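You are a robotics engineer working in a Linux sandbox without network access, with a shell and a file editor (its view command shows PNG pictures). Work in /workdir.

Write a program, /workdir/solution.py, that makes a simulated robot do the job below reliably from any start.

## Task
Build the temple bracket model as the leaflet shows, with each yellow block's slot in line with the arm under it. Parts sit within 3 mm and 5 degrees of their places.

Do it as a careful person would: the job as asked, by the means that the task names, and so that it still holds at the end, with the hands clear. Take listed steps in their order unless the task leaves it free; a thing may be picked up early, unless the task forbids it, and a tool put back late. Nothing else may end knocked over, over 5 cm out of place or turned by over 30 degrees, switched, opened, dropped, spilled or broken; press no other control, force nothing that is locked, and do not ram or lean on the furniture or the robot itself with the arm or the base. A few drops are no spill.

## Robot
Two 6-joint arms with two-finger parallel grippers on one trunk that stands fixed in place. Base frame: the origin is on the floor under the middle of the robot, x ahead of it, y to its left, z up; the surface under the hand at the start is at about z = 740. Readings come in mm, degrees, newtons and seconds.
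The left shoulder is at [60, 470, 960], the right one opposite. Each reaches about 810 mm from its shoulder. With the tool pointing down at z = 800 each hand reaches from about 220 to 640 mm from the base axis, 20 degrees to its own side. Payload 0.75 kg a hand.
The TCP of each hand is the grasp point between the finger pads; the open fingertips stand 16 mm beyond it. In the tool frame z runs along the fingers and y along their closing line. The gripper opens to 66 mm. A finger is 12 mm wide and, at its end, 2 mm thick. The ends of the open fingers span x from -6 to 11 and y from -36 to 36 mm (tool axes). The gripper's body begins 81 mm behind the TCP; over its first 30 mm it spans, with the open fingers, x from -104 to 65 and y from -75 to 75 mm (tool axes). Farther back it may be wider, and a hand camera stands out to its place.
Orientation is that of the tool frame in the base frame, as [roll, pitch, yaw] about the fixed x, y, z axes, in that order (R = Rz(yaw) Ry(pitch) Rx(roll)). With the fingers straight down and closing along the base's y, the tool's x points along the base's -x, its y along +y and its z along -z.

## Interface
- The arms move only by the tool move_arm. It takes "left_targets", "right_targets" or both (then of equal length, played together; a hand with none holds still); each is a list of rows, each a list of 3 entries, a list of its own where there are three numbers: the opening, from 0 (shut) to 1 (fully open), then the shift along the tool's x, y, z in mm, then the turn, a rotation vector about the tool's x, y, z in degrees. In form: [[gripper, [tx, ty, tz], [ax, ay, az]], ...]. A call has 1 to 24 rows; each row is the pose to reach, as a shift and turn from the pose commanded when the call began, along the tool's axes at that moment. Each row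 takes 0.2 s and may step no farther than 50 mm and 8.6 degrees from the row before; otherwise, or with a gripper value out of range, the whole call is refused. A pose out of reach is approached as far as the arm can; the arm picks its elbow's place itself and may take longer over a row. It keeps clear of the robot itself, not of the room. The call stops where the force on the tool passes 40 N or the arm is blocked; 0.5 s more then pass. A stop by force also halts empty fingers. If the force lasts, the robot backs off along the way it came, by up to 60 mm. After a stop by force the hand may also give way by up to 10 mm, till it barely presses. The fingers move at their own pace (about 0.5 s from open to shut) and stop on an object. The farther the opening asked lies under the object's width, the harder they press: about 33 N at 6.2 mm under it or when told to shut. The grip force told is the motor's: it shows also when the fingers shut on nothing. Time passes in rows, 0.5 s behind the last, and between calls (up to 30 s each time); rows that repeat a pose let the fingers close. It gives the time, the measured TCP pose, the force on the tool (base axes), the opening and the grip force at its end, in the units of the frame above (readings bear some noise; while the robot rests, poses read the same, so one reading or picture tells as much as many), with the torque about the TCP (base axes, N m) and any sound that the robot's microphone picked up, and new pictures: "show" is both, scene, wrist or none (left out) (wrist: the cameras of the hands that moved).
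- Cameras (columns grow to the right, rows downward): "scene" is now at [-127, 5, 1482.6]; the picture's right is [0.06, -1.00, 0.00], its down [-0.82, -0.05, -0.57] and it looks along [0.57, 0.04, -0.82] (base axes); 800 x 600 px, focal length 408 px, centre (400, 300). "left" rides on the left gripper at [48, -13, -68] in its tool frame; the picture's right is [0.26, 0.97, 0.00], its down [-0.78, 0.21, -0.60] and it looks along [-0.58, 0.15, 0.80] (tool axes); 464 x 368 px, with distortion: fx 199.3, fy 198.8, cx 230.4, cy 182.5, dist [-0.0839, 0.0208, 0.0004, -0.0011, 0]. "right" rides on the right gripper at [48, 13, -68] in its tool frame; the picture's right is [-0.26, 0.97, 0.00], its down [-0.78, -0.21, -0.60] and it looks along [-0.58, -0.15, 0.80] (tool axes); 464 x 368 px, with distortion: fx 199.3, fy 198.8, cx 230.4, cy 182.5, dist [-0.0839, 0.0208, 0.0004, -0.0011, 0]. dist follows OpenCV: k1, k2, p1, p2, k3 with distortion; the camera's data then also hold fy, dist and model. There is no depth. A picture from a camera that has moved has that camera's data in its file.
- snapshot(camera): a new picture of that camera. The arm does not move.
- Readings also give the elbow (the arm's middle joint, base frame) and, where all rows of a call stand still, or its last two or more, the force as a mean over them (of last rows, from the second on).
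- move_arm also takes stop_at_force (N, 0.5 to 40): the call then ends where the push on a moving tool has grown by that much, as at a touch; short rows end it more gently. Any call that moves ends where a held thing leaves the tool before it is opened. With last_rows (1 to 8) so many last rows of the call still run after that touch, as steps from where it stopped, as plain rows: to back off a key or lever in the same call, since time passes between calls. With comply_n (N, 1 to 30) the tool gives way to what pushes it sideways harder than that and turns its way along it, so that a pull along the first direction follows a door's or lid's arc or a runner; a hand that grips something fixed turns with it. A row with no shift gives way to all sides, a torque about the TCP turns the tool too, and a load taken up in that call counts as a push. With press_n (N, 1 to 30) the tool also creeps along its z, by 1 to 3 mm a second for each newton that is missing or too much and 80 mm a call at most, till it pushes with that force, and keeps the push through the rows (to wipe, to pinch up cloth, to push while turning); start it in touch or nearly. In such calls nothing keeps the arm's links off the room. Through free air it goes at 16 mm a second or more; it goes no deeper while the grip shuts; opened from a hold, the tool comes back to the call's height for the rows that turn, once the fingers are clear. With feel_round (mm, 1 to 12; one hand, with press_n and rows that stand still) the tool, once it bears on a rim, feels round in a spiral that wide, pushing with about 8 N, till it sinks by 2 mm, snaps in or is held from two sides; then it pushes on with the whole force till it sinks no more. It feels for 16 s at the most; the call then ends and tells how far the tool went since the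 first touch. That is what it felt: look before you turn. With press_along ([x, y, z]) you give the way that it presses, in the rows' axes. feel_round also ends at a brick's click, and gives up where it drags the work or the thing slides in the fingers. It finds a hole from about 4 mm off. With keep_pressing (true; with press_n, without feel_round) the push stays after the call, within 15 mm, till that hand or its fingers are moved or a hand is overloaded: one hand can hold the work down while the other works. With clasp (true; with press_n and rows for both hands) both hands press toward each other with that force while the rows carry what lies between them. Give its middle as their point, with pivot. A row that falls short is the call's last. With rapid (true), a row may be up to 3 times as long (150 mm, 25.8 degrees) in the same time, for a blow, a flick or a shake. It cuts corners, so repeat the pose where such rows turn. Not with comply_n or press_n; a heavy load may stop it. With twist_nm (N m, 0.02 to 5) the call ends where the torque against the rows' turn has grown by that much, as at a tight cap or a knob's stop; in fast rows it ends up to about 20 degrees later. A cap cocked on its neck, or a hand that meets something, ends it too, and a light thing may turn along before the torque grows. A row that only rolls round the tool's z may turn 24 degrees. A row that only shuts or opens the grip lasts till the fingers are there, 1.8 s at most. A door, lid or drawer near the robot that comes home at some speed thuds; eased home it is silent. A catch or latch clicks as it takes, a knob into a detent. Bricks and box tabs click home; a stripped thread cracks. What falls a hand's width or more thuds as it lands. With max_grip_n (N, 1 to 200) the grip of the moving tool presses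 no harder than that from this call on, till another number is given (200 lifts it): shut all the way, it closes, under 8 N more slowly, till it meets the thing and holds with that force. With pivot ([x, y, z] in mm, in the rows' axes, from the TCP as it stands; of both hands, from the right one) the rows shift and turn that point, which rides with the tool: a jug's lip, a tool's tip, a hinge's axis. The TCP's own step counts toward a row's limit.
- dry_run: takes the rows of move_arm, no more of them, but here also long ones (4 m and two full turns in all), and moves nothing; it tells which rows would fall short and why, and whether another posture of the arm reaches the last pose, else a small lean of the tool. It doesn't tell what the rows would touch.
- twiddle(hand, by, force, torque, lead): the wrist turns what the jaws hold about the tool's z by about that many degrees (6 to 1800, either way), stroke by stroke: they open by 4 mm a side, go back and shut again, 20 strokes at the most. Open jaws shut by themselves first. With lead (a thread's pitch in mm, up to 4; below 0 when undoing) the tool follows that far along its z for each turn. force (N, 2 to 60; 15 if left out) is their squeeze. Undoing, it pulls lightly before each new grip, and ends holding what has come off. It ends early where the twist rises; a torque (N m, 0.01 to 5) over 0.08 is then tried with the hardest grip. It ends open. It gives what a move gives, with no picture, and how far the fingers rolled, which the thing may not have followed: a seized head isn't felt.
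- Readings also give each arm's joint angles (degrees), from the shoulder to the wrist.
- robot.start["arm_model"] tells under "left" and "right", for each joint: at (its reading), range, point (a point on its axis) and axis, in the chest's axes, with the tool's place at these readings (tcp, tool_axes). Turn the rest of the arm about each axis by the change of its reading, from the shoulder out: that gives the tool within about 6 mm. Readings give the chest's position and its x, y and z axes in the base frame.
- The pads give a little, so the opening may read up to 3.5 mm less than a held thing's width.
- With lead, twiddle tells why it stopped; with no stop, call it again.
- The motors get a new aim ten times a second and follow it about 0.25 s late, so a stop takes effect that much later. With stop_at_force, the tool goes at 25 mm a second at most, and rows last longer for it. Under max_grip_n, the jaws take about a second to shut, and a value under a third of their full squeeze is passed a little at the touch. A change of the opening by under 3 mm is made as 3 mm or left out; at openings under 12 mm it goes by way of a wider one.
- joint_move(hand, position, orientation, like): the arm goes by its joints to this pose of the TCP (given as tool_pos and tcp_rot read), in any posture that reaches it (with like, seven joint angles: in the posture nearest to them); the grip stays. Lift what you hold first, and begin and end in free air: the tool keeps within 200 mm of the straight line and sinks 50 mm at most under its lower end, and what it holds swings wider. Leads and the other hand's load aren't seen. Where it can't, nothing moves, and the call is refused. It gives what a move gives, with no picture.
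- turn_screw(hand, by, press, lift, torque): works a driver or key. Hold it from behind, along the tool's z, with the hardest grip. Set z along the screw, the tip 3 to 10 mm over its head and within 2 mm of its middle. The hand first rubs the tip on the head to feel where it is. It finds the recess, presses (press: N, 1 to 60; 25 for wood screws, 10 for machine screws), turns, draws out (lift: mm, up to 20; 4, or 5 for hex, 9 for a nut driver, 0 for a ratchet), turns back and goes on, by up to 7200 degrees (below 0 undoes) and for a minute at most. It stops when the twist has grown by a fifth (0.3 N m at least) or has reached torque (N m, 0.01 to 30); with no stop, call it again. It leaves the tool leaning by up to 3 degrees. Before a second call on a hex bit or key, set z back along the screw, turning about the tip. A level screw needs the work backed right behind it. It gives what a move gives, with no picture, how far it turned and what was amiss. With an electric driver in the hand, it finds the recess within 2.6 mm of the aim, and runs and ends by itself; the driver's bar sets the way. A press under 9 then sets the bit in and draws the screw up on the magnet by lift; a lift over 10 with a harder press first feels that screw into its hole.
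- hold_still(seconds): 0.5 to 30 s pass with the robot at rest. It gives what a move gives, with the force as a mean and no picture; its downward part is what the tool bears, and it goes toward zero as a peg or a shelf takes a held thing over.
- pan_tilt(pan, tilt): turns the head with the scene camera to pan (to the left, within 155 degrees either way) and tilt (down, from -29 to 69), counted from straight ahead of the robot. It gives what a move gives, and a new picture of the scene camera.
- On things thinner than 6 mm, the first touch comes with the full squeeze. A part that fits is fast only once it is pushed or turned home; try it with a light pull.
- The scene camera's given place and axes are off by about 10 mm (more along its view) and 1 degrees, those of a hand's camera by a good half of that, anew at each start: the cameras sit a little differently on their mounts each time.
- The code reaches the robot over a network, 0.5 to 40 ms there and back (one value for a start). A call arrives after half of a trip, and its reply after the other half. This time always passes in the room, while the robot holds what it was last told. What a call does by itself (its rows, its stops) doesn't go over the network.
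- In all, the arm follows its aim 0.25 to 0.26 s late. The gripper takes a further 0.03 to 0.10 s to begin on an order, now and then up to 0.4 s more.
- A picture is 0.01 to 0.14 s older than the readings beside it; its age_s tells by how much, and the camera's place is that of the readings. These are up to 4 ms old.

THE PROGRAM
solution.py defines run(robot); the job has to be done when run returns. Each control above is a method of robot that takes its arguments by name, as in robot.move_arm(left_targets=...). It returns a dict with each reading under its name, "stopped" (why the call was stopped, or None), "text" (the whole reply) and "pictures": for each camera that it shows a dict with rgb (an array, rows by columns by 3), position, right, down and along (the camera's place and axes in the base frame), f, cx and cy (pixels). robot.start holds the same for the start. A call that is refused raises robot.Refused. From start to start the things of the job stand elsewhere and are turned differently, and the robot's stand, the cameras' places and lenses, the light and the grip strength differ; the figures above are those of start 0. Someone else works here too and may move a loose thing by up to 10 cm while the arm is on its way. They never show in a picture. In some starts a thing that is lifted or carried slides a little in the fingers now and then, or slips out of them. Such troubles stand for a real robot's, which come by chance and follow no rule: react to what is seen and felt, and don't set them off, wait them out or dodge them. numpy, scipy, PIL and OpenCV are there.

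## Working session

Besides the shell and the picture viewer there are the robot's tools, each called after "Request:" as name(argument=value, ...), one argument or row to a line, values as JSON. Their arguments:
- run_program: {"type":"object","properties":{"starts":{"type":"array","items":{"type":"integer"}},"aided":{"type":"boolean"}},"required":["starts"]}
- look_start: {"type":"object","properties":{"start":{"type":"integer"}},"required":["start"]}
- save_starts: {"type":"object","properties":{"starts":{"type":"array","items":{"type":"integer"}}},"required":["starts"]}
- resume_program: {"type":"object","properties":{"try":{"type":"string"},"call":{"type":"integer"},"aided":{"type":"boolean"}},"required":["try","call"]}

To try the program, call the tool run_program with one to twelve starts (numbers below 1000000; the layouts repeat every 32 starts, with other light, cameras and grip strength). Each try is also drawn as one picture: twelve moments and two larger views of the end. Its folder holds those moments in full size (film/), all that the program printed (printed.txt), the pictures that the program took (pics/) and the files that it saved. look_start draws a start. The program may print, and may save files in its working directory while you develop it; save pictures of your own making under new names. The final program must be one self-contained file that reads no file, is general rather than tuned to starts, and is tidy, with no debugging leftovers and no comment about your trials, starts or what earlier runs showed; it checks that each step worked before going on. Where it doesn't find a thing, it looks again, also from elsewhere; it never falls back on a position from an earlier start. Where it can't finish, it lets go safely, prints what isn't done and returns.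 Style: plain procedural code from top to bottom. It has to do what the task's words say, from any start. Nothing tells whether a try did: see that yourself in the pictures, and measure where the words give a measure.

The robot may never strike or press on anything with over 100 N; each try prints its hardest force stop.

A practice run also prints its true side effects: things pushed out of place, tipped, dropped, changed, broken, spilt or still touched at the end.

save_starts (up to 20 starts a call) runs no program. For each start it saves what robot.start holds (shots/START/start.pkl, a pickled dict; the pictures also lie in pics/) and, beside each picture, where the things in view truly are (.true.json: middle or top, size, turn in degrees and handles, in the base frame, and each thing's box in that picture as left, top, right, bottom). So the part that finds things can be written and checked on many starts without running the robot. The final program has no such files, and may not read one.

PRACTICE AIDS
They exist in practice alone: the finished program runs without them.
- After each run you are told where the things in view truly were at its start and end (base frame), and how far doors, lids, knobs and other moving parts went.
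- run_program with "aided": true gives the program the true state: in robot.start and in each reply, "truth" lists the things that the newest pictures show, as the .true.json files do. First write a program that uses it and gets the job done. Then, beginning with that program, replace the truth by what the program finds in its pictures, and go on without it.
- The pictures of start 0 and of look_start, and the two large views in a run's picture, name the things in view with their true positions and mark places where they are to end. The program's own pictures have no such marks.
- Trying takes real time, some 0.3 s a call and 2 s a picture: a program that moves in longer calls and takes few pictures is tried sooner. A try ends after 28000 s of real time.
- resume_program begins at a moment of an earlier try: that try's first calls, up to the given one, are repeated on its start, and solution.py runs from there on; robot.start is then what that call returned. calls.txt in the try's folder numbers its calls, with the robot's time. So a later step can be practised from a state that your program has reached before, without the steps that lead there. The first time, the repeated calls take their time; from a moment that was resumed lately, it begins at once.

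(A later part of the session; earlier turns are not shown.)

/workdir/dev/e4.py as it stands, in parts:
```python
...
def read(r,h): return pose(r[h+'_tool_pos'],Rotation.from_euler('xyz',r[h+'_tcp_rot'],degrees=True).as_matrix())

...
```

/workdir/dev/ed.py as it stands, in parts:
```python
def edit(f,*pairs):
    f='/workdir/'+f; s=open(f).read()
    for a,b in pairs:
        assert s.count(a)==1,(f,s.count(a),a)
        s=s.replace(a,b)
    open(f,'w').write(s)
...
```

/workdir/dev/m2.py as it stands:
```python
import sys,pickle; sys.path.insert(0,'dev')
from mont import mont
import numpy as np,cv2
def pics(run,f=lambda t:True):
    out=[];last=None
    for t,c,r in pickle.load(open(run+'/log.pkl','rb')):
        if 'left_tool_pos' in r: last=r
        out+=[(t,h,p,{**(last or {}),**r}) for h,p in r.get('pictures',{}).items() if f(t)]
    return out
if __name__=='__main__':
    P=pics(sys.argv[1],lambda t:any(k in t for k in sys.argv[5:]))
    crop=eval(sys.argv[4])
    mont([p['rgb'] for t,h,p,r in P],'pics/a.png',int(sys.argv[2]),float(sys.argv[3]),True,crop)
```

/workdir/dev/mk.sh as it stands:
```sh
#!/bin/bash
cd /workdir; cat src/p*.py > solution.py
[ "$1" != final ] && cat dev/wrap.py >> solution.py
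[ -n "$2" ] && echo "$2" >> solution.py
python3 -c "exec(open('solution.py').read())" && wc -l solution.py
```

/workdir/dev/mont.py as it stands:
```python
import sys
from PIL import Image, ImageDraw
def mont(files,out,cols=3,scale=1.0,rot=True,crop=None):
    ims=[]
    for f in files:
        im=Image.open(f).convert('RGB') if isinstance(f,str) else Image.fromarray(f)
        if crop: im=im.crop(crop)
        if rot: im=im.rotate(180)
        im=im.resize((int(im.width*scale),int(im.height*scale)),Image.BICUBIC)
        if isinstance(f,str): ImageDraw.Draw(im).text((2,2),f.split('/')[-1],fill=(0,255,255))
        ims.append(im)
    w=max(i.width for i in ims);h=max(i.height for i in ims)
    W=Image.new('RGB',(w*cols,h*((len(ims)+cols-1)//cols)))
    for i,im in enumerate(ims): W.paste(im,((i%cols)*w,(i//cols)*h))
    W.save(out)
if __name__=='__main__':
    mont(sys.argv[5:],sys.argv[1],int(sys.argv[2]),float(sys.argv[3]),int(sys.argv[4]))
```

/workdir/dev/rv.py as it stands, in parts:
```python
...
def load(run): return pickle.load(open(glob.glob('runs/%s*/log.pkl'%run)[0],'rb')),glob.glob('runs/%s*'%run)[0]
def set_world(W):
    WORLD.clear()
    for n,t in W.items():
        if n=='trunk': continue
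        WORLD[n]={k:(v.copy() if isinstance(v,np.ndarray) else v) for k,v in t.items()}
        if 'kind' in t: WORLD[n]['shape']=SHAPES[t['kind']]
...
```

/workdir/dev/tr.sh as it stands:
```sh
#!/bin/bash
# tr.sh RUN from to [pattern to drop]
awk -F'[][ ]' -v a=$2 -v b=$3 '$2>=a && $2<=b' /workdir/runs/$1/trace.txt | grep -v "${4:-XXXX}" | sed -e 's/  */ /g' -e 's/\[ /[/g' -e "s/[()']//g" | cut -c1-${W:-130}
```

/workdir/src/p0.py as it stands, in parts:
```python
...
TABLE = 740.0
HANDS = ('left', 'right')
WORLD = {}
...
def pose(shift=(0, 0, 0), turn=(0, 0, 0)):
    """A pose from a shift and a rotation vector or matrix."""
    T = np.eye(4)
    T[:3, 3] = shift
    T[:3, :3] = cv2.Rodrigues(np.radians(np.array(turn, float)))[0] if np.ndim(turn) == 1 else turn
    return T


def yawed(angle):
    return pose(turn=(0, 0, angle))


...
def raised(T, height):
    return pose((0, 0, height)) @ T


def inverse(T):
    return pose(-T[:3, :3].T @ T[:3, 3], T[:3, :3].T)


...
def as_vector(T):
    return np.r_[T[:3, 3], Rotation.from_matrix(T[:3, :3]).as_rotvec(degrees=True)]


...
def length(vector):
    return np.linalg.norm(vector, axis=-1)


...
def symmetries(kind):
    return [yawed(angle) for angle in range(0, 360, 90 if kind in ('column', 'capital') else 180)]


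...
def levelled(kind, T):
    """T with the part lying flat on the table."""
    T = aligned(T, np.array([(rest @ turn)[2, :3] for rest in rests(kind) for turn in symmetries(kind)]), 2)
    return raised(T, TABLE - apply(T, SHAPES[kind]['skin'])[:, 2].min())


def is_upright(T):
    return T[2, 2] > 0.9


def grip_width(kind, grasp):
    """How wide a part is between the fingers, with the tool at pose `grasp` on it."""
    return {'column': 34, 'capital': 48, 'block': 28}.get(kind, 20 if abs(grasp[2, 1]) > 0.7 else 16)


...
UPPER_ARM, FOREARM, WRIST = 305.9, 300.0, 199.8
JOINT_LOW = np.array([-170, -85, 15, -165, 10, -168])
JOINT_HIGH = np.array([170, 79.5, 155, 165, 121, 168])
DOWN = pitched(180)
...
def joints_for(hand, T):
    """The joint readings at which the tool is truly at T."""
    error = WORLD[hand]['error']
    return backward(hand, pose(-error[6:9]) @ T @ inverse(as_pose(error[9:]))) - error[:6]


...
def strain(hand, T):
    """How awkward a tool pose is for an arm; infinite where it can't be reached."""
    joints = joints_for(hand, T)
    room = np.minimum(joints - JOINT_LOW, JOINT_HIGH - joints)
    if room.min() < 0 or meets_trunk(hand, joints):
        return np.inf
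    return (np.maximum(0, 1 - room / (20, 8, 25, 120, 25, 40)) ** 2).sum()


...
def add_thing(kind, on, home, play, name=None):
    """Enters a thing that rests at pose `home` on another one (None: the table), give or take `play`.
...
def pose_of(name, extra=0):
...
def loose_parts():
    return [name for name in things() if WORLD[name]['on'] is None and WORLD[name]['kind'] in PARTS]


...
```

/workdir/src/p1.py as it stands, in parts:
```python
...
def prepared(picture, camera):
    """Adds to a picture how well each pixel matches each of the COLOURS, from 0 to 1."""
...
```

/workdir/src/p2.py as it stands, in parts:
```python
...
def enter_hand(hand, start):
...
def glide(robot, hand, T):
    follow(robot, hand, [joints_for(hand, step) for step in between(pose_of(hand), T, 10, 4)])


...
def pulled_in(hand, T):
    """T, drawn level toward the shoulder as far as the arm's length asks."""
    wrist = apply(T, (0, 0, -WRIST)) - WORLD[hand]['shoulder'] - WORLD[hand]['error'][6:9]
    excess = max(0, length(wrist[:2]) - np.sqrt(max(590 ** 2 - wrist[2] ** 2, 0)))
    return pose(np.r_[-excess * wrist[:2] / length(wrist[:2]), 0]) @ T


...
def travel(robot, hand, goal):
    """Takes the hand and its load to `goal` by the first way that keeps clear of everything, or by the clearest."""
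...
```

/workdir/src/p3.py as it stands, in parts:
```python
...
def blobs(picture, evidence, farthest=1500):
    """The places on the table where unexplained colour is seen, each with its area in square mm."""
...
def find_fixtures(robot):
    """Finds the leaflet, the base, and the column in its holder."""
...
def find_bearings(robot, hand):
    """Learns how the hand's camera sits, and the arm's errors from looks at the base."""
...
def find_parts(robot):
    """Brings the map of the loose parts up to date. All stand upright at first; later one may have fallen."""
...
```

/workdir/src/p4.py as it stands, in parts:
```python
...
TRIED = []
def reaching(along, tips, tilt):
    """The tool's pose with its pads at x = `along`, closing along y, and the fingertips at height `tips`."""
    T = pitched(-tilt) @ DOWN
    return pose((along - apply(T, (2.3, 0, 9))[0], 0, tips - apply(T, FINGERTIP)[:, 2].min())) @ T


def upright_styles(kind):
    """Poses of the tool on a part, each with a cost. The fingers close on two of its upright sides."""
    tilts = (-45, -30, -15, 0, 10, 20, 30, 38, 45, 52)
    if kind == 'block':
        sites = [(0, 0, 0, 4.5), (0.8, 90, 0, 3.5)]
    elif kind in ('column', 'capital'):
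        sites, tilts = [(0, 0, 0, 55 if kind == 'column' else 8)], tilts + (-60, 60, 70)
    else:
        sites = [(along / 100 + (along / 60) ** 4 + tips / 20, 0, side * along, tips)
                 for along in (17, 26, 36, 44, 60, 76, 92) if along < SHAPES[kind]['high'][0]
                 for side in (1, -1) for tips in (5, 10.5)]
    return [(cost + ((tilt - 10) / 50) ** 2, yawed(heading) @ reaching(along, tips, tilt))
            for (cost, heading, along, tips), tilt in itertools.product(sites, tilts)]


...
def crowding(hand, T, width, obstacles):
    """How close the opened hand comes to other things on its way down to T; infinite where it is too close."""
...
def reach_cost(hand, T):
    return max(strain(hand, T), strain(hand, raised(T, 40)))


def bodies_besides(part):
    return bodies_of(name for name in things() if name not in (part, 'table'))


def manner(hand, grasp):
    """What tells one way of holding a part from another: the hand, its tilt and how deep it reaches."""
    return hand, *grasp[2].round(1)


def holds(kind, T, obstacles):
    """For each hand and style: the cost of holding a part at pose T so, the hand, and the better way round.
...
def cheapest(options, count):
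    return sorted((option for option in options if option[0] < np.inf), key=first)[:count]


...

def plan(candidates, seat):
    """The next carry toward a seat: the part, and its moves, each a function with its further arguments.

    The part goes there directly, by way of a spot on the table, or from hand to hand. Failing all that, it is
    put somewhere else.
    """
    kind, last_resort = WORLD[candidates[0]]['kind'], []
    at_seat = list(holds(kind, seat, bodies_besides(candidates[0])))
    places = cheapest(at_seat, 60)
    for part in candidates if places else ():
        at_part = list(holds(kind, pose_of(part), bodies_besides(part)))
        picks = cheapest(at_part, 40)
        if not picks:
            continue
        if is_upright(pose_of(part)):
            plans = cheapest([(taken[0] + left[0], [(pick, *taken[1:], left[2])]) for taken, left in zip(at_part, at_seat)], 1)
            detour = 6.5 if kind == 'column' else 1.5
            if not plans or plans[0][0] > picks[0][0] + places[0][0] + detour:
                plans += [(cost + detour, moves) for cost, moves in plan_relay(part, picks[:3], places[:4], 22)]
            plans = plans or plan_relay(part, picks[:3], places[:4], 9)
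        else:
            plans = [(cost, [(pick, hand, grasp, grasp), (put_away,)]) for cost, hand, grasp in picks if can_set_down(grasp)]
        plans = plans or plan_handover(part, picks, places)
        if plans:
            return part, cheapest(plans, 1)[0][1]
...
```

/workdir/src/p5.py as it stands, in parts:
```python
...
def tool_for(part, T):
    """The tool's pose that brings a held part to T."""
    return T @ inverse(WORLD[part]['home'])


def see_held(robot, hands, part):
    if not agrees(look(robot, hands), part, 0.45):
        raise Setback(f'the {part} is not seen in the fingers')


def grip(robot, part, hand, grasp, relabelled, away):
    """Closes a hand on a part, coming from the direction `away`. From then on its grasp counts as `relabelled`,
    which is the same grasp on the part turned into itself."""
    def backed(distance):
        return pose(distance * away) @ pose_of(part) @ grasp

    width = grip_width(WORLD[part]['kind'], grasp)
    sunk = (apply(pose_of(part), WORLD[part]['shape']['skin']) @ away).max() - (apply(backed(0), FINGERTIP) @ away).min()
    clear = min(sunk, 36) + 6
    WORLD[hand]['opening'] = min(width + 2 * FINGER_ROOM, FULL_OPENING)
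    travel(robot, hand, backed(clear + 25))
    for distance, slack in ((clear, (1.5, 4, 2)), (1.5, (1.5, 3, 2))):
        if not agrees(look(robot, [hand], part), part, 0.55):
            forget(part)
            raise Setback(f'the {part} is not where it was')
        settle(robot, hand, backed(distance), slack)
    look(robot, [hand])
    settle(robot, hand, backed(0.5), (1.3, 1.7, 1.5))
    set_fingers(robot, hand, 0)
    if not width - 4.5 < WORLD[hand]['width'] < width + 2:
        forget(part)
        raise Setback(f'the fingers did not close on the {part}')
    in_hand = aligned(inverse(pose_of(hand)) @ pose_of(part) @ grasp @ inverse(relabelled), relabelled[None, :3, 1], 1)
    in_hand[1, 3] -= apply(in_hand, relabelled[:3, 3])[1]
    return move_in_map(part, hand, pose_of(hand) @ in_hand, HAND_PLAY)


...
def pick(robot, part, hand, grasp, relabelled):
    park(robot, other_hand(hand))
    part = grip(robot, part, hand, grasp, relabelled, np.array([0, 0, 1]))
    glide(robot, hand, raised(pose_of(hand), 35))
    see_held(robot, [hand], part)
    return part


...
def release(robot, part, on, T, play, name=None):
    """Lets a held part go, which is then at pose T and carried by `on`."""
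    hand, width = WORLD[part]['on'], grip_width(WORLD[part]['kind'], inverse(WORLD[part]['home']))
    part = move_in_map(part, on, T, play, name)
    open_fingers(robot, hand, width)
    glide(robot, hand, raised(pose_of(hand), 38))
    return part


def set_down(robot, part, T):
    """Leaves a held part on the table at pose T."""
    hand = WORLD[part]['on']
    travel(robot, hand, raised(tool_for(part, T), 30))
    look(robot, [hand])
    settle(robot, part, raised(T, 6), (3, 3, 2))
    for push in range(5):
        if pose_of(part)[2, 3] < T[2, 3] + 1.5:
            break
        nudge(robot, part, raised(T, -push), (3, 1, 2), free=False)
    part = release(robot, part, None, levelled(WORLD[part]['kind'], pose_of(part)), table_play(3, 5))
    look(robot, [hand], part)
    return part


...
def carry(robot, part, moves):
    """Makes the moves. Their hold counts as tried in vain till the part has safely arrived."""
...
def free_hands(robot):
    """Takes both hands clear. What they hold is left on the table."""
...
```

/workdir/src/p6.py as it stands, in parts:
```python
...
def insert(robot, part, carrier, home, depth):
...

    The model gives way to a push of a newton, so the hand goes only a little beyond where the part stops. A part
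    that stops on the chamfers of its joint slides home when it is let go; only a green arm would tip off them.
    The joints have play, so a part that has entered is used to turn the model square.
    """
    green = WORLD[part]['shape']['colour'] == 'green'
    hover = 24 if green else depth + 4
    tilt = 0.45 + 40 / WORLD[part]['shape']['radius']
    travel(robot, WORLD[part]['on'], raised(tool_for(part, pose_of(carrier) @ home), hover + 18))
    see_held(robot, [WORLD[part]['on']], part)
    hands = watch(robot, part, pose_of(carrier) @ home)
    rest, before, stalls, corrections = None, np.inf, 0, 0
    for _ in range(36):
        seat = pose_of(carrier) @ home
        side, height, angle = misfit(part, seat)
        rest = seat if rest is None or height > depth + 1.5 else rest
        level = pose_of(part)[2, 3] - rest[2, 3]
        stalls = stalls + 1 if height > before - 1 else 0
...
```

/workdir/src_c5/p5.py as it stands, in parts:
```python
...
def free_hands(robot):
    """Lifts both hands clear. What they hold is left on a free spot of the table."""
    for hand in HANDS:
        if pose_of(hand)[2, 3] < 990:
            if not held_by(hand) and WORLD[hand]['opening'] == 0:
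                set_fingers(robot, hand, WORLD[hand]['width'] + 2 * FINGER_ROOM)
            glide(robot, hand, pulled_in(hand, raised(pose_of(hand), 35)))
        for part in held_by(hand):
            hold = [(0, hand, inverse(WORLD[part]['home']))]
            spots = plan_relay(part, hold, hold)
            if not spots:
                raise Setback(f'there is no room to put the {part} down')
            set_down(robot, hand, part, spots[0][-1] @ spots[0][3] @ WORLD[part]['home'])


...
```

```bash
cd /workdir; cp -r src src_c6; cat > /tmp/e.py <<'E'
from dev.ed import *
edit('src/p0.py',
("JOINT_LOW = np.array([-170, -85, 15,","JOINT_LOW = np.array([-170, -85, 9,"),
("(20, 8, 25, 120, 25, 40)","(20, 8, 31, 120, 25, 40)"),
("""    return {'column': 34, 'capital': 48, 'block': 28}.get(kind, 20 if abs(grasp[2, 1]) > 0.7 else 16)""",
"""    widths = {'column': 34, 'capital': 48, 'block': 28 * abs(grasp[:2, 1]).sum()}
    return widths.get(kind, 20 if abs(grasp[2, 1]) > 0.7 else 16)"""))
edit('src/p2.py',("590 ** 2","596 ** 2"))
edit('src/p4.py',
("        sites = [(0, 0, 0, 4.5), (0.8, 90, 0, 3.5)]","        sites, tilts = [(0, 0, 0, 4.5), (0.8, 90, 0, 3.5), (0.4, 0, -3, 8)], tilts + (48, 56)"),
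("    return max(strain(hand, T), strain(hand, raised(T, 40)))","    return max(strain(hand, raised(T, 12)), strain(hand, T), strain(hand, pulled_in(hand, raised(T, 40))))"),
("def plan(candidates, seat):",'''def plan_fetch(part):
    """A carry that brings a block nearer when it stands too far off for any square grasp. The hand meets its
    sides at a slant, and the closing fingers turn it."""
    T, obstacles, options = pose_of(part), bodies_besides(part), []
    for hand, turn, slant, (cost, style) in itertools.product(HANDS, symmetries('block'), (-30, -20, -10, 10, 20, 30),
                                                              upright_styles('block')):
        grasp = yawed(slant) @ turn @ style
        cost = (cost + TRIED.count(manner(hand, grasp))) / 2 + abs(slant) / 30 + reach_cost(hand, T @ grasp)
        options.append((cost, hand, grasp, turn @ style))
    return cheapest([(cost + crowding(hand, T @ grasp, grip_width('block', grasp), obstacles), [(pick, hand, grasp, square), (put_away,)])
                     for cost, hand, grasp, square in cheapest(options, 60)], 1)


def plan(candidates, seat):'''),
("""        if not picks:
            continue
""","""        if not picks:
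            for _, moves in plan_fetch(part) if kind == 'block' and is_upright(pose_of(part)) else ():
                return part, moves
            continue
"""))
edit('src/p5.py',
("    if not width - 4.5 < WORLD[hand]['width'] < width + 2:","    if not -4.5 < WORLD[hand]['width'] - grip_width(WORLD[part]['kind'], relabelled) < 2:"),
("    glide(robot, hand, raised(pose_of(hand), 38))\n    return part","    glide(robot, hand, pulled_in(hand, raised(pose_of(hand), 38)))\n    return part"),
("    glide(robot, hand, raised(pose_of(hand), 35))","    glide(robot, hand, pulled_in(hand, raised(pose_of(hand), 35)))"),
("    travel(robot, hand, backed(clear + 25))","    travel(robot, hand, pulled_in(hand, backed(clear + 25)))"))
edit('src/p6.py',
("    travel(robot, WORLD[part]['on'], raised(tool_for(part, pose_of(carrier) @ home), hover + 18))\n    see_held(robot, [WORLD[part]['on']], part)",
 "    hand = WORLD[part]['on']\n    travel(robot, hand, pulled_in(hand, raised(tool_for(part, pose_of(carrier) @ home), hover + 18)))\n    see_held(robot, [hand], part)"))
E
python3 /tmp/e.py 2>&1 || (cp /tmp/e.py e_tmp.py; python3 e_tmp.py; rm e_tmp.py)
cat > dev/z2.py <<'E'
from rv import *
L,d=load('022_start5')
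l=[l for l in L if l[0]=='plan' and l[1]>=745][0]
for k in (-14,-7,0,7,14,20):
    set_world(l[2]); c,seat=l[3],l[4]
    WORLD['left']['error'][6:8]+=k*np.array([-.65,.76])
    r=cheapest(holds('block',seat,bodies_besides(c[0])),6)
    print(k,[('%.1f'%x[0],x[1][0],int(round(np.degrees(np.arccos(-x[2][2,2])))),'%.0f'%x[2][2,3],'e%.0f'%joints_for(x[1],seat@x[2])[2]) for x in r])
for run,call in (('022_start3',1004),('022_start9',969)):
    L,d=load(run); l=[l for l in L if l[0]=='plan' and l[1]>=call][0]; set_world(l[2])
    for p in l[3]:
        t=time.time(); r=plan_fetch(p)
        print(run,p,cheapest(holds('block',pose_of(p),bodies_besides(p)),1),[(c,m[0][1],'tilt',np.degrees(np.arccos(-m[0][2][2,2])),'slant',as_vector(m[0][2]@inverse(m[0][3]))[5],joints_for(m[0][1],pose_of(p)@m[0][2])) for c,m in r],time.time()-t)
E
python3 dev/z2.py
```

```text
-14 [('0.8', 'l', 38, '22', 'e20'), ('0.8', 'l', 45, '21', 'e33'), ('0.8', 'l', 45, '24', 'e34'), ('0.9', 'l', 38, '25', 'e21'), ('0.9', 'l', 48, '24', 'e38'), ('1.0', 'l', 48, '21', 'e37')]
-7 [('1.0', 'l', 45, '24', 'e29'), ('1.0', 'l', 45, '21', 'e28'), ('1.0', 'l', 48, '24', 'e34'), ('1.1', 'l', 48, '21', 'e33'), ('1.4', 'l', 52, '24', 'e39'), ('2.1', 'l', 52, '19', 'e25')]
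0 [('1.1', 'l', 45, '21', 'e22'), ('1.1', 'l', 45, '24', 'e23'), ('1.3', 'l', 48, '24', 'e29'), ('1.4', 'l', 48, '21', 'e28'), ('1.5', 'l', 52, '24', 'e34'), ('2.1', 'l', 56, '18', 'e25')]
7 [('1.3', 'l', 48, '24', 'e23'), ('1.4', 'l', 48, '21', 'e22'), ('1.4', 'l', 45, '24', 'e16'), ('1.5', 'l', 45, '21', 'e14'), ('1.7', 'l', 52, '24', 'e30'), ('2.4', 'l', 56, '18', 'e18')]
14 [('1.7', 'l', 48, '24', 'e15'), ('1.8', 'l', 52, '24', 'e24')]
20 [('2.0', 'l', 52, '24', 'e18')]
022_start3 block 3 [] [(np.float64(2.257920825471225), 'right', 'tilt', np.float64(48.00000000000001), 'slant', np.float64(-29.999999999999993), array([ 27.47,  78.2 ,  36.1 ,  50.77,  34.08, -62.67]))] 0.37663841247558594
022_start3 block 4 [] [] 0.3455815315246582
022_start9 block 10 [] [] 0.34729671478271484
```

```bash
cd /workdir; cat > dev/z3.py <<'E'
from rv import *
st=pickle.load(open('shots/3/start.pkl','rb'))
for j in st['arm_model']['right']['joints'] if 'joints' in st['arm_model']['right'] else [st['arm_model']['right']]: print(j)
for run,call in (('022_start3',1004),('022_start9',969)):
    L,d=load(run); l=[l for l in L if l[0]=='plan' and l[1]>=call][0]; set_world(l[2]); p=l[3][-1]
    print(WORLD['right']['error'], pose_of('base')[:3,3], pose_of(p)[:3,3])
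    for tilt in (30,38,45,52,56):
        x,y=pose_of(p)[:2,3]; T=pose((x,y,740),(0,0,28))@reaching(0,6,tilt); print(tilt,joints_for('right',T),crowding('right',T,38,bodies_besides(p)))
    tr=[l for l in L if l[0]=='truth']
    print({(t['centre'][0],t['centre'][1],t['yaw']) for l in tr for t in (l[2] if isinstance(l[2],list) else l[2]['things']) if 'bearing' in t['name'] and t['centre'][0]>600 and t['centre'][2]<752})
E
python3 dev/z3.py 2>&1 | cut -c1-400
```

```text
{'at': [41.44, 10.61, 0.0, 80.66, 0.09, 90.08, 41.06], 'range': [[-175.0, 175.0], [-104.0, 70.0], [0.0, 0.0], [2.0, 178.0], [-175.0, 175.0], [-105.0, 126.0], [-175.0, 175.0]], 'point': [[60.0, -470.0, -48.0], [60.0, -470.0, 0.0], [60.0, -470.0, 0.0], [145.3, -394.7, 283.9], [295.2, -262.4, 279.5], [370.1, -196.2, 277.3], [368.2, -197.7, 172.6]], 'axis': [[0.0, 0.0, 1.0], [-0.6618, 0.7497, 0.0], [0
[  1.     0.89  -1.34  -4.26  -3.32  -0.55 -28.72   1.2    1.27   0.3    0.33  -0.26   0.1   -0.02   0.04] [510.5  80.  740. ] [ 687.36 -131.34  740.  ]
30 [26.03 91.34  1.34  4.95 61.11 -0.69] 0.0
38 [25.99 92.92  1.34  5.22 51.54 -0.92] 0.0
45 [25.96 83.88 23.1   6.01 31.82 -1.76] 0.005444347565027063
52 [25.93 80.11 34.85  8.28 16.87 -4.06] 0.4662160474127301
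56 [25.91 79.28 39.12 13.63  9.47 -9.42] inf
{(628.0, -60.0, -91.0), (636.0, -148.0, -115.0), (636.0, -149.0, -115.0)}
[ -0.59   0.25  -0.5    1.88   1.45   2.87 -15.35 -16.92   0.32   0.     0.    -0.     0.    -0.     0.  ] [504.5  65.  740. ] [ 675.33 -129.29  740.  ]
30 [30.4  91.94  0.5  -2.95 56.38 -0.73] 0.0
38 [30.47 85.41 16.97 -3.69 38.47 -0.  ] 0.006130162027860459
45 [30.53 79.29 32.92 -5.39 21.66  1.73] 0.47923368683790274
52 [ 30.59  77.01  41.76 -11.37   8.19   7.72] inf
56 [ 30.62  76.58  45.31 -37.18   1.48  33.53] inf
{(609.0, -41.0, -55.0), (608.0, -41.0, -55.0)}
```

```bash
cd /workdir; cat > dev/z4.py <<'E'
from h import *
for s in range(20):
    st=pickle.load(open('shots/%d/start.pkl'%s,'rb')); j=json.load(open('shots/%d/pics/000_scene.true.json'%s))
    WORLD.clear()
    for hand in HANDS: enter_hand(hand,st)
    p=prepared(st['pictures']['scene'],'scene')
    ev=(p['matches'][0]>.5).astype('f4')
    B=np.array([b[0][:2] for b in blobs(p,ev)])
    tr=np.array([t['centre'][:2] for t in j['things'] if 'bearing' in t['name']])
    D=length(B[:,None]-tr[None]); off=np.median([tr[k]-B[D[:,k].argmin()] for k in range(len(tr))],0)
    B=B+off; d=np.minimum(length(B-(60,470)),length(B-(60,-470)))
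    b=[t['centre'] for t in j['things'] if 'base' in t['name'] or 'plinth' in t['name']]
    print(s,len(B),b[:1],' '.join('(%d,%d)d%d'%(*x,e) for x,e in zip(B,d) if e>660))
E
python3 dev/z4.py 2>&1 | cut -c1-200
```

```text
0 11 [] (619,-55)d696
1 11 [] (617,-66)d687
2 12 [] (658,-128)d688
3 12 [] (626,-60)d698 (695,-130)d720 (693,-272)d663
4 12 [] (552,-20)d666 (634,-57)d707 (671,-133)d697
5 12 [] (628,-130)d662
6 12 [] (658,-150)d678 (611,-28)d706 (640,-92)d692
7 12 [] 
8 12 [] 
9 11 [] (607,-40)d695 (689,-114)d723
10 14 [] (637,-96)d688
11 12 [] (659,-193)d660
12 11 [] (580,-14)d691
13 12 [] 
14 12 [] 
15 12 [] (612,-68)d682
16 13 [] (649,-96)d697
17 13 [] (586,-70)d660
18 12 [] (567,-34)d668
19 12 [] (600,7)d711 (650,-87)d703 (657,-169)d669
```

```bash
cd /workdir; cat > e_tmp.py <<'E'
from dev.ed import *
import re
s=open('src/p4.py').read()
a=s.index('def plan_fetch'); b=s.index('def plan(candidates')
s=s[:a]+'''def plan_fetch(part):
    """A carry that brings a block nearer when it stands too far off for the usual grasps. The fingertips meet
    its near end at a slant, and turn it square as they close."""
    T, obstacles, options = pose_of(part), bodies_besides(part), []
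    for hand, turn, slant, along, tilt in itertools.product(HANDS, range(0, 360, 90), range(-40, 41, 10), (0, -5, -10),
                                                            (30, 38, 45, 49, 52)):
        square = yawed(turn) @ reaching(along, 4.5, tilt)
        grasp = yawed(slant) @ square
        cost = TRIED.count(manner(hand, grasp)) / 2 + (slant / 35) ** 2 - along / 20
        options.append((cost + reach_cost(hand, T @ grasp), hand, grasp, square))
    return cheapest([(cost + crowding(hand, T @ grasp, grip_width('block', grasp), obstacles),
                      [(pick, hand, grasp, square), (put_away,)]) for cost, hand, grasp, square in cheapest(options, 60)], 1)


'''+s[b:]
open('src/p4.py','w').write(s)
edit('src/p0.py',("[170, 79.5,","[170, 80.3,"))
E
python3 e_tmp.py; rm e_tmp.py; python3 dev/z2.py | tail -3
cat > dev/exp1.py <<'E'

def _run(robot):
    WORLD.clear()
    for hand in HANDS:
        enter_hand(hand, robot.start)
    add_thing('table', None, pose((0, 0, TABLE)), np.zeros(6), 'table')
    free_hands(robot); find_fixtures(robot)
    for hand in HANDS: find_bearings(robot, hand)
    find_parts(robot)
    for p in [n for n in loose_parts() if WORLD[n]['kind'] == 'block']:
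        if not cheapest(holds('block', pose_of(p), bodies_besides(p)), 1):
            r = plan_fetch(p)
            if not r: print('none', pose_of(p)[:2, 3]); continue
            m = r[0][1]
            print('fetch', pose_of(p)[:2, 3], '%.1f' % r[0][0], 'tilt %.0f slant %.0f' % (np.degrees(np.arccos(-m[0][2][2, 2])), as_vector(m[0][2] @ inverse(m[0][3]))[5]), m[0][3][:3, 3], joints_for(m[0][1], pose_of(p) @ m[0][2]))
            try:
                q = carry(robot, p, m); print('  ok', pose_of(q)[:2, 3])
            except Setback as e:
                print('  ', e, WORLD[m[0][1]]['width']); free_hands(robot)
    free_hands(robot)
    tests = [(20, 0, 0), (30, 0, 0), (40, 0, 0), (30, -10, 0), (40, -10, 0), (30, -5, 90), (40, -5, 90), (10, -10, 90)]
    used = []
    for slant, along, head in tests:
        opts = []
        for p in [n for n in loose_parts() if WORLD[n]['kind'] == 'block' and n not in used]:
            for hand, sg, turn in itertools.product(HANDS, (1, -1), (0, 180)):
                sq = yawed(turn + head) @ reaching(along, 4.5, 45); g = yawed(sg * slant) @ sq
                c = reach_cost(hand, pose_of(p) @ g)
                if c < 3: opts.append((c + crowding(hand, pose_of(p) @ g, 40, bodies_besides(p)), p, hand, g, sq))
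        if not cheapest(opts, 1): continue
        _, p, hand, g, sq = cheapest(opts, 1)[0]
        T = pose_of(p) @ g @ inverse(sq)
        try:
            q = pick(robot, p, hand, g, sq)
            print(slant, along, head, 'width', WORLD[hand]['width'], 'in hand', as_vector(sq @ WORLD[q]['home']))
            used.append(set_down(robot, q, levelled('block', T)))
        except Setback as e:
            print(slant, along, head, e, WORLD[hand]['width']); free_hands(robot)
    free_hands(robot)
E
dev/mk.sh dev "$(cat dev/exp1.py)"
```

```text
022_start3 block 3 [] [(np.float64(1.7450663084752298), 'right', 'tilt', np.float64(45.00000000000001), 'slant', np.float64(-29.999999999999993), array([ 27.5 ,  77.78,  36.06,  45.25,  35.86, -57.77]))] 0.6060724258422852
022_start3 block 4 [] [(np.float64(2.1091941555506772), 'right', 'tilt', np.float64(49.000000000000014), 'slant', np.float64(20.000000000000007), array([ 29.56,  79.59,  34.48, -28.23,  24.85,  41.31]))] 0.46868324279785156
022_start9 block 10 [] [(np.float64(1.8468907500572163), 'right', 'tilt', np.float64(45.00000000000001), 'slant', np.float64(9.999999999999996), array([ 32.57,  78.67,  34.51, -22.52,  22.62,  24.46]))] 0.49283361434936523
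1864 solution.py
```

Request:
run_program(
  starts=[3,9],
  aided=true,
)

```text
start 3: the program ran to its end; ended at 294 s after 193 calls; force stops 0; side effects: dg block2 is still touched; dg block4 is still touched; picture: runs/023_start3/film.png
truly, at the start (base frame, mm): red column middle [370.0, -95.0, 789.0], turned -90.0 degrees; capital block middle [371.0, -190.0, 754.0], turned -78.0 degrees; short blue arm middle [431.0, 167.0, 753.0], turned -89.0 degrees; short green arm middle [340.0, 313.0, 753.0], turned -99.0 degrees; bearing block middle [385.0, -35.0, 749.0], turned -85.0 degrees; bearing block middle [434.0, -120.0, 749.0], turned -77.0 degrees; bearing block middle [457.0, -231.0, 749.0], turned -101.0 degrees; bearing block middle [409.0, -262.0, 749.0], turned -77.0 degrees; middle blue arm middle [399.0, 346.0, 753.0], turned -97.0 degrees; middle green arm middle [447.0, 358.0, 753.0], turned -87.0 degrees; bearing block middle [628.0, -60.0, 749.0], turned -91.0 degrees; bearing block middle [484.0, -147.0, 749.0], turned -94.0 degrees; bearing block middle [636.0, -149.0, 749.0], turned -115.0 degrees; bearing block middle [570.0, -327.0, 749.0], turned -97.0 degrees; long blue arm middle [493.0, 294.0, 753.0], turned -93.0 degrees; long green arm middle [559.0, 317.0, 753.0], turned -98.0 degrees
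truly, at the end (base frame, mm): red column middle [370.0, -95.0, 789.0], turned -90.0 degrees; capital block middle [371.0, -190.0, 754.0], turned -78.0 degrees; short blue arm middle [431.0, 167.0, 753.0], turned -89.0 degrees; short green arm middle [340.0, 313.0, 753.0], turned -99.0 degrees; bearing block middle [384.0, -35.0, 749.0], turned -86.0 degrees; bearing block middle [434.0, -120.0, 749.0], turned -77.0 degrees; bearing block middle [384.0, 55.0, 766.0], turned -95.0 degrees; bearing block middle [409.0, -263.0, 749.0], turned -108.0 degrees; middle blue arm middle [399.0, 346.0, 753.0], turned -97.0 degrees; middle green arm middle [447.0, 358.0, 753.0], turned -87.0 degrees; bearing block middle [365.0, 58.0, 752.0], turned -125.0 degrees; bearing block middle [484.0, -147.0, 749.0], turned -94.0 degrees; bearing block middle [636.0, -149.0, 749.0], turned -115.0 degrees; bearing block middle [569.0, -329.0, 749.0], turned -76.0 degrees; long blue arm middle [493.0, 294.0, 753.0], turned -93.0 degrees; long green arm middle [559.0, 317.0, 753.0], turned -98.0 degrees
fetch [619.1 -59.3] 0.9 tilt 45 slant 20 [ 0.   4.7 21. ] [ 37.4  78.2  35.3 -27.1  30.5  42.3]
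  ok [336.6  54.6]
fetch [ 685.8 -130.9] 2.3 tilt 49 slant 20 [ 0.  15.3 20.5] [ 29.5  78.8  36.3 -30.4  24.4  43. ]
  ok [596.2 -85.4]
20 0 0 width 27.7 in hand [-6.1 -0.4  0.6  0.3 -0.7  1.9]
30 0 0 the fingers did not close on the block 5 36.7
40 0 0 the fingers did not close on the block 1 38.2
30 -10 0 width 27.3 in hand [ 4.9  0.   0.2  0.  -1.1 -0.5]
40 -10 0 the fingers did not close on the block 3 4.3
30 -5 90 the block 3 is not seen in the fingers 27.3
on.py", line 1810, in g
    try: return f(robot, *a, **k)
                ~^^^^^^^^^^^^^^^^
  File "solution.py", line 1553, in put_away
    return set_down(robot, part, places[0][1])
  File "solution.py", line 1810, in g
    try: return f(robot, *a, **k)
                ~^^^^^^^^^^^^^^^^
  File "solution.py", line 1531, in set_down
    settle(robot, part, raised(T, 6), (3, 3, 2))
    ~~~~~~^^^^^^^^^^^^^^^^^^^^^^^^^^^^^^^^^^^^^^
  File "solution.py", line 858, in settle
    raise Setback(f'the {hand} hand does not get to its place')
<run_path>.Setback: the right hand does not get to its place

placed 0 calls 193 cpu 21

start 9: the program ran to its end; ended at 248 s after 159 calls; force stops 0; side effects: dg block11 is still touched; picture: runs/023_start9/film.png
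truly, at the start (base frame, mm): red column middle [370.0, -95.0, 789.0], turned -90.0 degrees; capital block middle [392.0, -188.0, 754.0], turned -76.0 degrees; short blue arm middle [374.0, 143.0, 753.0], turned -83.0 degrees; short green arm middle [345.0, 330.0, 753.0], turned -79.0 degrees; bearing block middle [348.0, 8.0, 749.0], turned -62.0 degrees; bearing block middle [467.0, -85.0, 749.0], turned -119.0 degrees; bearing block middle [463.0, -137.0, 749.0], turned -80.0 degrees; bearing block middle [432.0, -276.0, 749.0], turned -84.0 degrees; middle blue arm middle [396.0, 324.0, 753.0], turned -88.0 degrees; middle green arm middle [443.0, 277.0, 753.0], turned -93.0 degrees; bearing block middle [609.0, -41.0, 749.0], turned -55.0 degrees; bearing block middle [532.0, -67.0, 749.0], turned -59.0 degrees; bearing block middle [508.0, -220.0, 749.0], turned -59.0 degrees; bearing block middle [520.0, -284.0, 749.0], turned -104.0 degrees; long blue arm middle [492.0, 331.0, 753.0], turned -91.0 degrees; long green arm middle [550.0, 325.0, 753.0], turned -94.0 degrees
truly, at the end (base frame, mm): red column middle [370.0, -95.0, 789.0], turned -90.0 degrees; capital block middle [392.0, -188.0, 754.0], turned -76.0 degrees; short blue arm middle [374.0, 143.0, 753.0], turned -83.0 degrees; short green arm middle [345.0, 330.0, 753.0], turned -79.0 degrees; bearing block middle [347.0, 8.0, 749.0], turned -64.0 degrees; bearing block middle [467.0, -85.0, 749.0], turned -119.0 degrees; bearing block middle [463.0, -137.0, 749.0], turned -80.0 degrees; bearing block middle [432.0, -276.0, 749.0], turned -84.0 degrees; middle blue arm middle [396.0, 324.0, 753.0], turned -88.0 degrees; middle green arm middle [443.0, 277.0, 753.0], turned -93.0 degrees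; bearing block middle [606.0, -85.0, 749.0], turned -60.0 degrees; bearing block middle [532.0, -67.0, 749.0], turned -59.0 degrees; bearing block middle [508.0, -220.0, 749.0], turned -59.0 degrees; bearing block middle [519.0, -285.0, 749.0], turned -83.0 degrees; long blue arm middle [492.0, 331.0, 753.0], turned -91.0 degrees; long green arm middle [550.0, 325.0, 753.0], turned -94.0 degrees
fetch [591.7 -61.6] 1.2 tilt 30 slant 0 [ 0.  12.5 22. ] [39.5 76.5 31.9 -5.  40.8  2.5]
  ok [ 590.5 -101.9]
fetch [ 675.6 -128.7] 2.8 tilt 45 slant 30 [ 0.  14.7 21. ] [ 26.9  78.2  35.5  25.8  24.2 -39.9]
   the block 10 is not seen in the fingers 27.7
20 0 0 width 27.4 in hand [-2.  -0.3 -1.5  0.  -2.4 -0.3]
30 0 0 the fingers did not close on the block 9 36.5
40 0 0 the fingers did not close on the block 10 38.4
30 -10 0 the block 9 is not seen in the fingers 27.7
on.py", line 1810, in g
    try: return f(robot, *a, **k)
                ~^^^^^^^^^^^^^^^^
  File "solution.py", line 1553, in put_away
    return set_down(robot, part, places[0][1])
  File "solution.py", line 1810, in g
    try: return f(robot, *a, **k)
                ~^^^^^^^^^^^^^^^^
  File "solution.py", line 1531, in set_down
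    settle(robot, part, raised(T, 6), (3, 3, 2))
    ~~~~~~^^^^^^^^^^^^^^^^^^^^^^^^^^^^^^^^^^^^^^
  File "solution.py", line 858, in settle
    raise Setback(f'the {hand} hand does not get to its place')
<run_path>.Setback: the right hand does not get to its place

placed 0 calls 159 cpu 18
```

```bash
cd /workdir; W=170 dev/tr.sh 023_start9 60 160 'glide\|travel' | head -90
```

```text
[63 116] look r, [-0.3 0.2 0.8 0. 0. 0.1] 0.2s k6:102/0.87
[63 116] pick 
[66 123] look r, [0.3 0. 0.4 -0.1 0.3 0.2] 0.3s k10:107/0.76
[68 124] look r, [-0.7 -0.5 -0.8 0.1 -0.1 -0.2] 0.2s k10:73/0.84 k6:39/0.66
[70 126] look r, [0.7 0.4 0.7 0. 0.1 0.1] 0.0s 
[73 128] look r, [-0.1 0.3 0.1 0.1 -0. -0.1] 0.2s k10:68/0.41
[73 128] SETBACK in pick the block 10 is not seen in the fingers
[73 128] free_hands 
[73 128] put_away 
[73 128] set_down 
[77 137] look r, [-0.7 0.5 -0.5 0. -0.3 0.2] 0.2s k10:66/0.31
[79 139] nudge [-0.7 -1.7 -6.8] err [0.7 1.9 1.7 1.2 -0.1 0.4] contact
[80 140] nudge [-0.7 -1.9 -2.7] err [0.2 1.6 1.7 1.3 0.8 0.8] contact
[80 140] release 
[84 144] look r, [1.1 0.4 -0.3 -0.2 0.2 -0.2] 0.5s k5:16/0.00 k12:50/0.64 k10:106/0.89
[86 151] free_hands 
[86 151] pick 
[89 158] look r, [0.8 -0.1 0. -0.3 0.2 0.3] 0.4s holder:8/0.48 k3:101/0.83 k5:53/0.71 k8:12/0.69 k12:40/0.71
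[91 160] look r, [0.2 0.2 -0.2 0. -0. -0.1] 0.3s k3:93/0.72
[93 162] nudge [-1.6 0.6 -0.2] err [0.1 -1.5 -0.1 -0.6 -0.1 0.3] 
[94 162] look r, [0. -0. 0. 0. 0.1 0. ] 0.1s 
[95 162] nudge [-0.3 1.4 -0.9] err [0.9 -0.9 0.1 -0.9 -0.2 0.5] 
[98 165] look r, [-0.1 -0.2 -0.4 0.1 -0. -0. ] 0.3s holder:16/0.74 k3:72/0.51
[98 165] set_down 
[100 166] look r, [0.1 0. -0.1 -0. -0.1 0.1] 0.3s holder:16/0.40 k4:18/0.73 k3:90/0.85
[102 168] nudge [-0.3 0. -5.9] err [0.2 -0.4 1.3 -0.2 -0.8 -0.2] contact
[102 168] release 
[106 172] look r, [0.1 -0.2 0.5 -0.1 0. 0. ] 0.3s holder:10/0.72 column1:10/0.73 k8:12/0.69 k3:129/0.85
[106 172] pick 
[111 186] look l, [0.2 0.8 3.2 0.2 0. 0.4] 0.3s k9:102/0.98
[113 188] nudge [-1.9 -0.7 0.2] err [1.9 0.3 0.3 -0.1 -0.2 -0. ] 
[114 189] nudge [-1.9 -0.3 -0.3] err [0.5 -0.3 0.9 -0.3 0.2 -0. ] 
[115 189] look l, [0.4 0.2 0.1 -0. 0.2 0.1] 0.3s holder:39/0.46 k9:98/0.96
[117 191] nudge [-1.9 -0.8 -0.2] err [-0.4 -0.1 1. -0.3 -0. -0.1] 
[118 191] look l, [0. 0.5 -0.1 0. 0.1 0. ] 0.1s 
[119 192] nudge [0.1 0.2 -2. ] err [1.3 1.1 0.5 0.4 -0.3 0.3] 
[120 192] nudge [-1.3 -1.1 -0.5] err [-0.7 0.1 0.9 0.2 -0.1 0. ] 
[121 194] SETBACK in pick the fingers did not close on the block 9
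[121 194] free_hands 
[125 204] pick 
[128 210] look r, [-0.5 -0.4 0.4 0.1 0. 0.1] 0.3s holder:10/0.57 k7:60/0.74 k12:33/0.54 k10:116/0.92
[130 212] look r, [-0.3 0.1 0. 0. 0.1 -0. ] 0.5s k12:45/0.61 k10:112/0.74
[132 213] look r, [0.2 -0.2 -0.3 0. -0. 0.1] 0.2s k5:12/0.61 k12:48/0.50 k10:89/0.72
[133 215] SETBACK in pick the fingers did not close on the block 10
[133 215] free_hands 
[137 224] pick 
[140 231] look r, [0. 0. 0. 0. 0. 0.] 0.3s k12:82/0.57
[142 232] look r, [-0.1 0.4 -0.9 0. 0.1 -0.3] 0.2s k12:104/0.72
[144 234] nudge [1.8 -0.3 2.2] err [-0.9 -0.6 -1.2 -0.3 -0.3 -0.2] 
[145 234] look r, [0.3 0.1 0. -0. -0.1 -0.1] 0.0s 
[148 237] look r, [0. 0. 0. 0. 0. 0.] 0.2s k9:89/0.30
[148 237] SETBACK in pick the block 9 is not seen in the fingers
[148 237] free_hands 
[148 237] put_away 
[148 237] set_down 
[150 241] look r, [-0. -0.3 0.3 0.1 -0. -0.1] 0.2s k9:86/0.31
[152 243] nudge [-6. -1.6 -11.6] err [6. 1.8 11.6 0.2 -1.1 -0. ] 
[153 244] nudge [-6. -1.8 -11.6] err [5.8 1.7 11.6 0.6 -1. 0.6] 
[154 244] nudge [-5.8 -1.7 -11.6] err [5.5 1.7 11.5 0.5 -1. 0.3] 
[155 245] nudge [-5.5 -1.7 -11.5] err [5.6 1.7 11.4 0.4 -0.7 0.1] 
[156 246] nudge [-5.6 -1.7 -11.4] err [5.6 1.8 11.4 0.2 -0.8 -0.2] 
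[157 246] nudge [-5.6 -1.8 -11.4] err [5.6 2. 11.6 0.4 -1.1 0.7] 
[158 247] nudge [-5.6 -2. -11.6] err [5.6 1.9 11.3 0.6 -0.9 0.2] 
[159 248] nudge [-5.6 -1.9 -11.3] err [5.5 1.9 11.4 0.4 -0.9 0. ] 
[159 248] SETBACK in set_down the right hand does not get to its place
[159 248] SETBACK in put_away the right hand does not get to its place
[159 248] SETBACK in free_hands the right hand does not get to its place
[159 248] Traceback most recent call last:
```

```bash
cd /workdir; python3 dev/rv.py 023_start9 70 73 73n 145 148 148n
```

```text
(no output)
```

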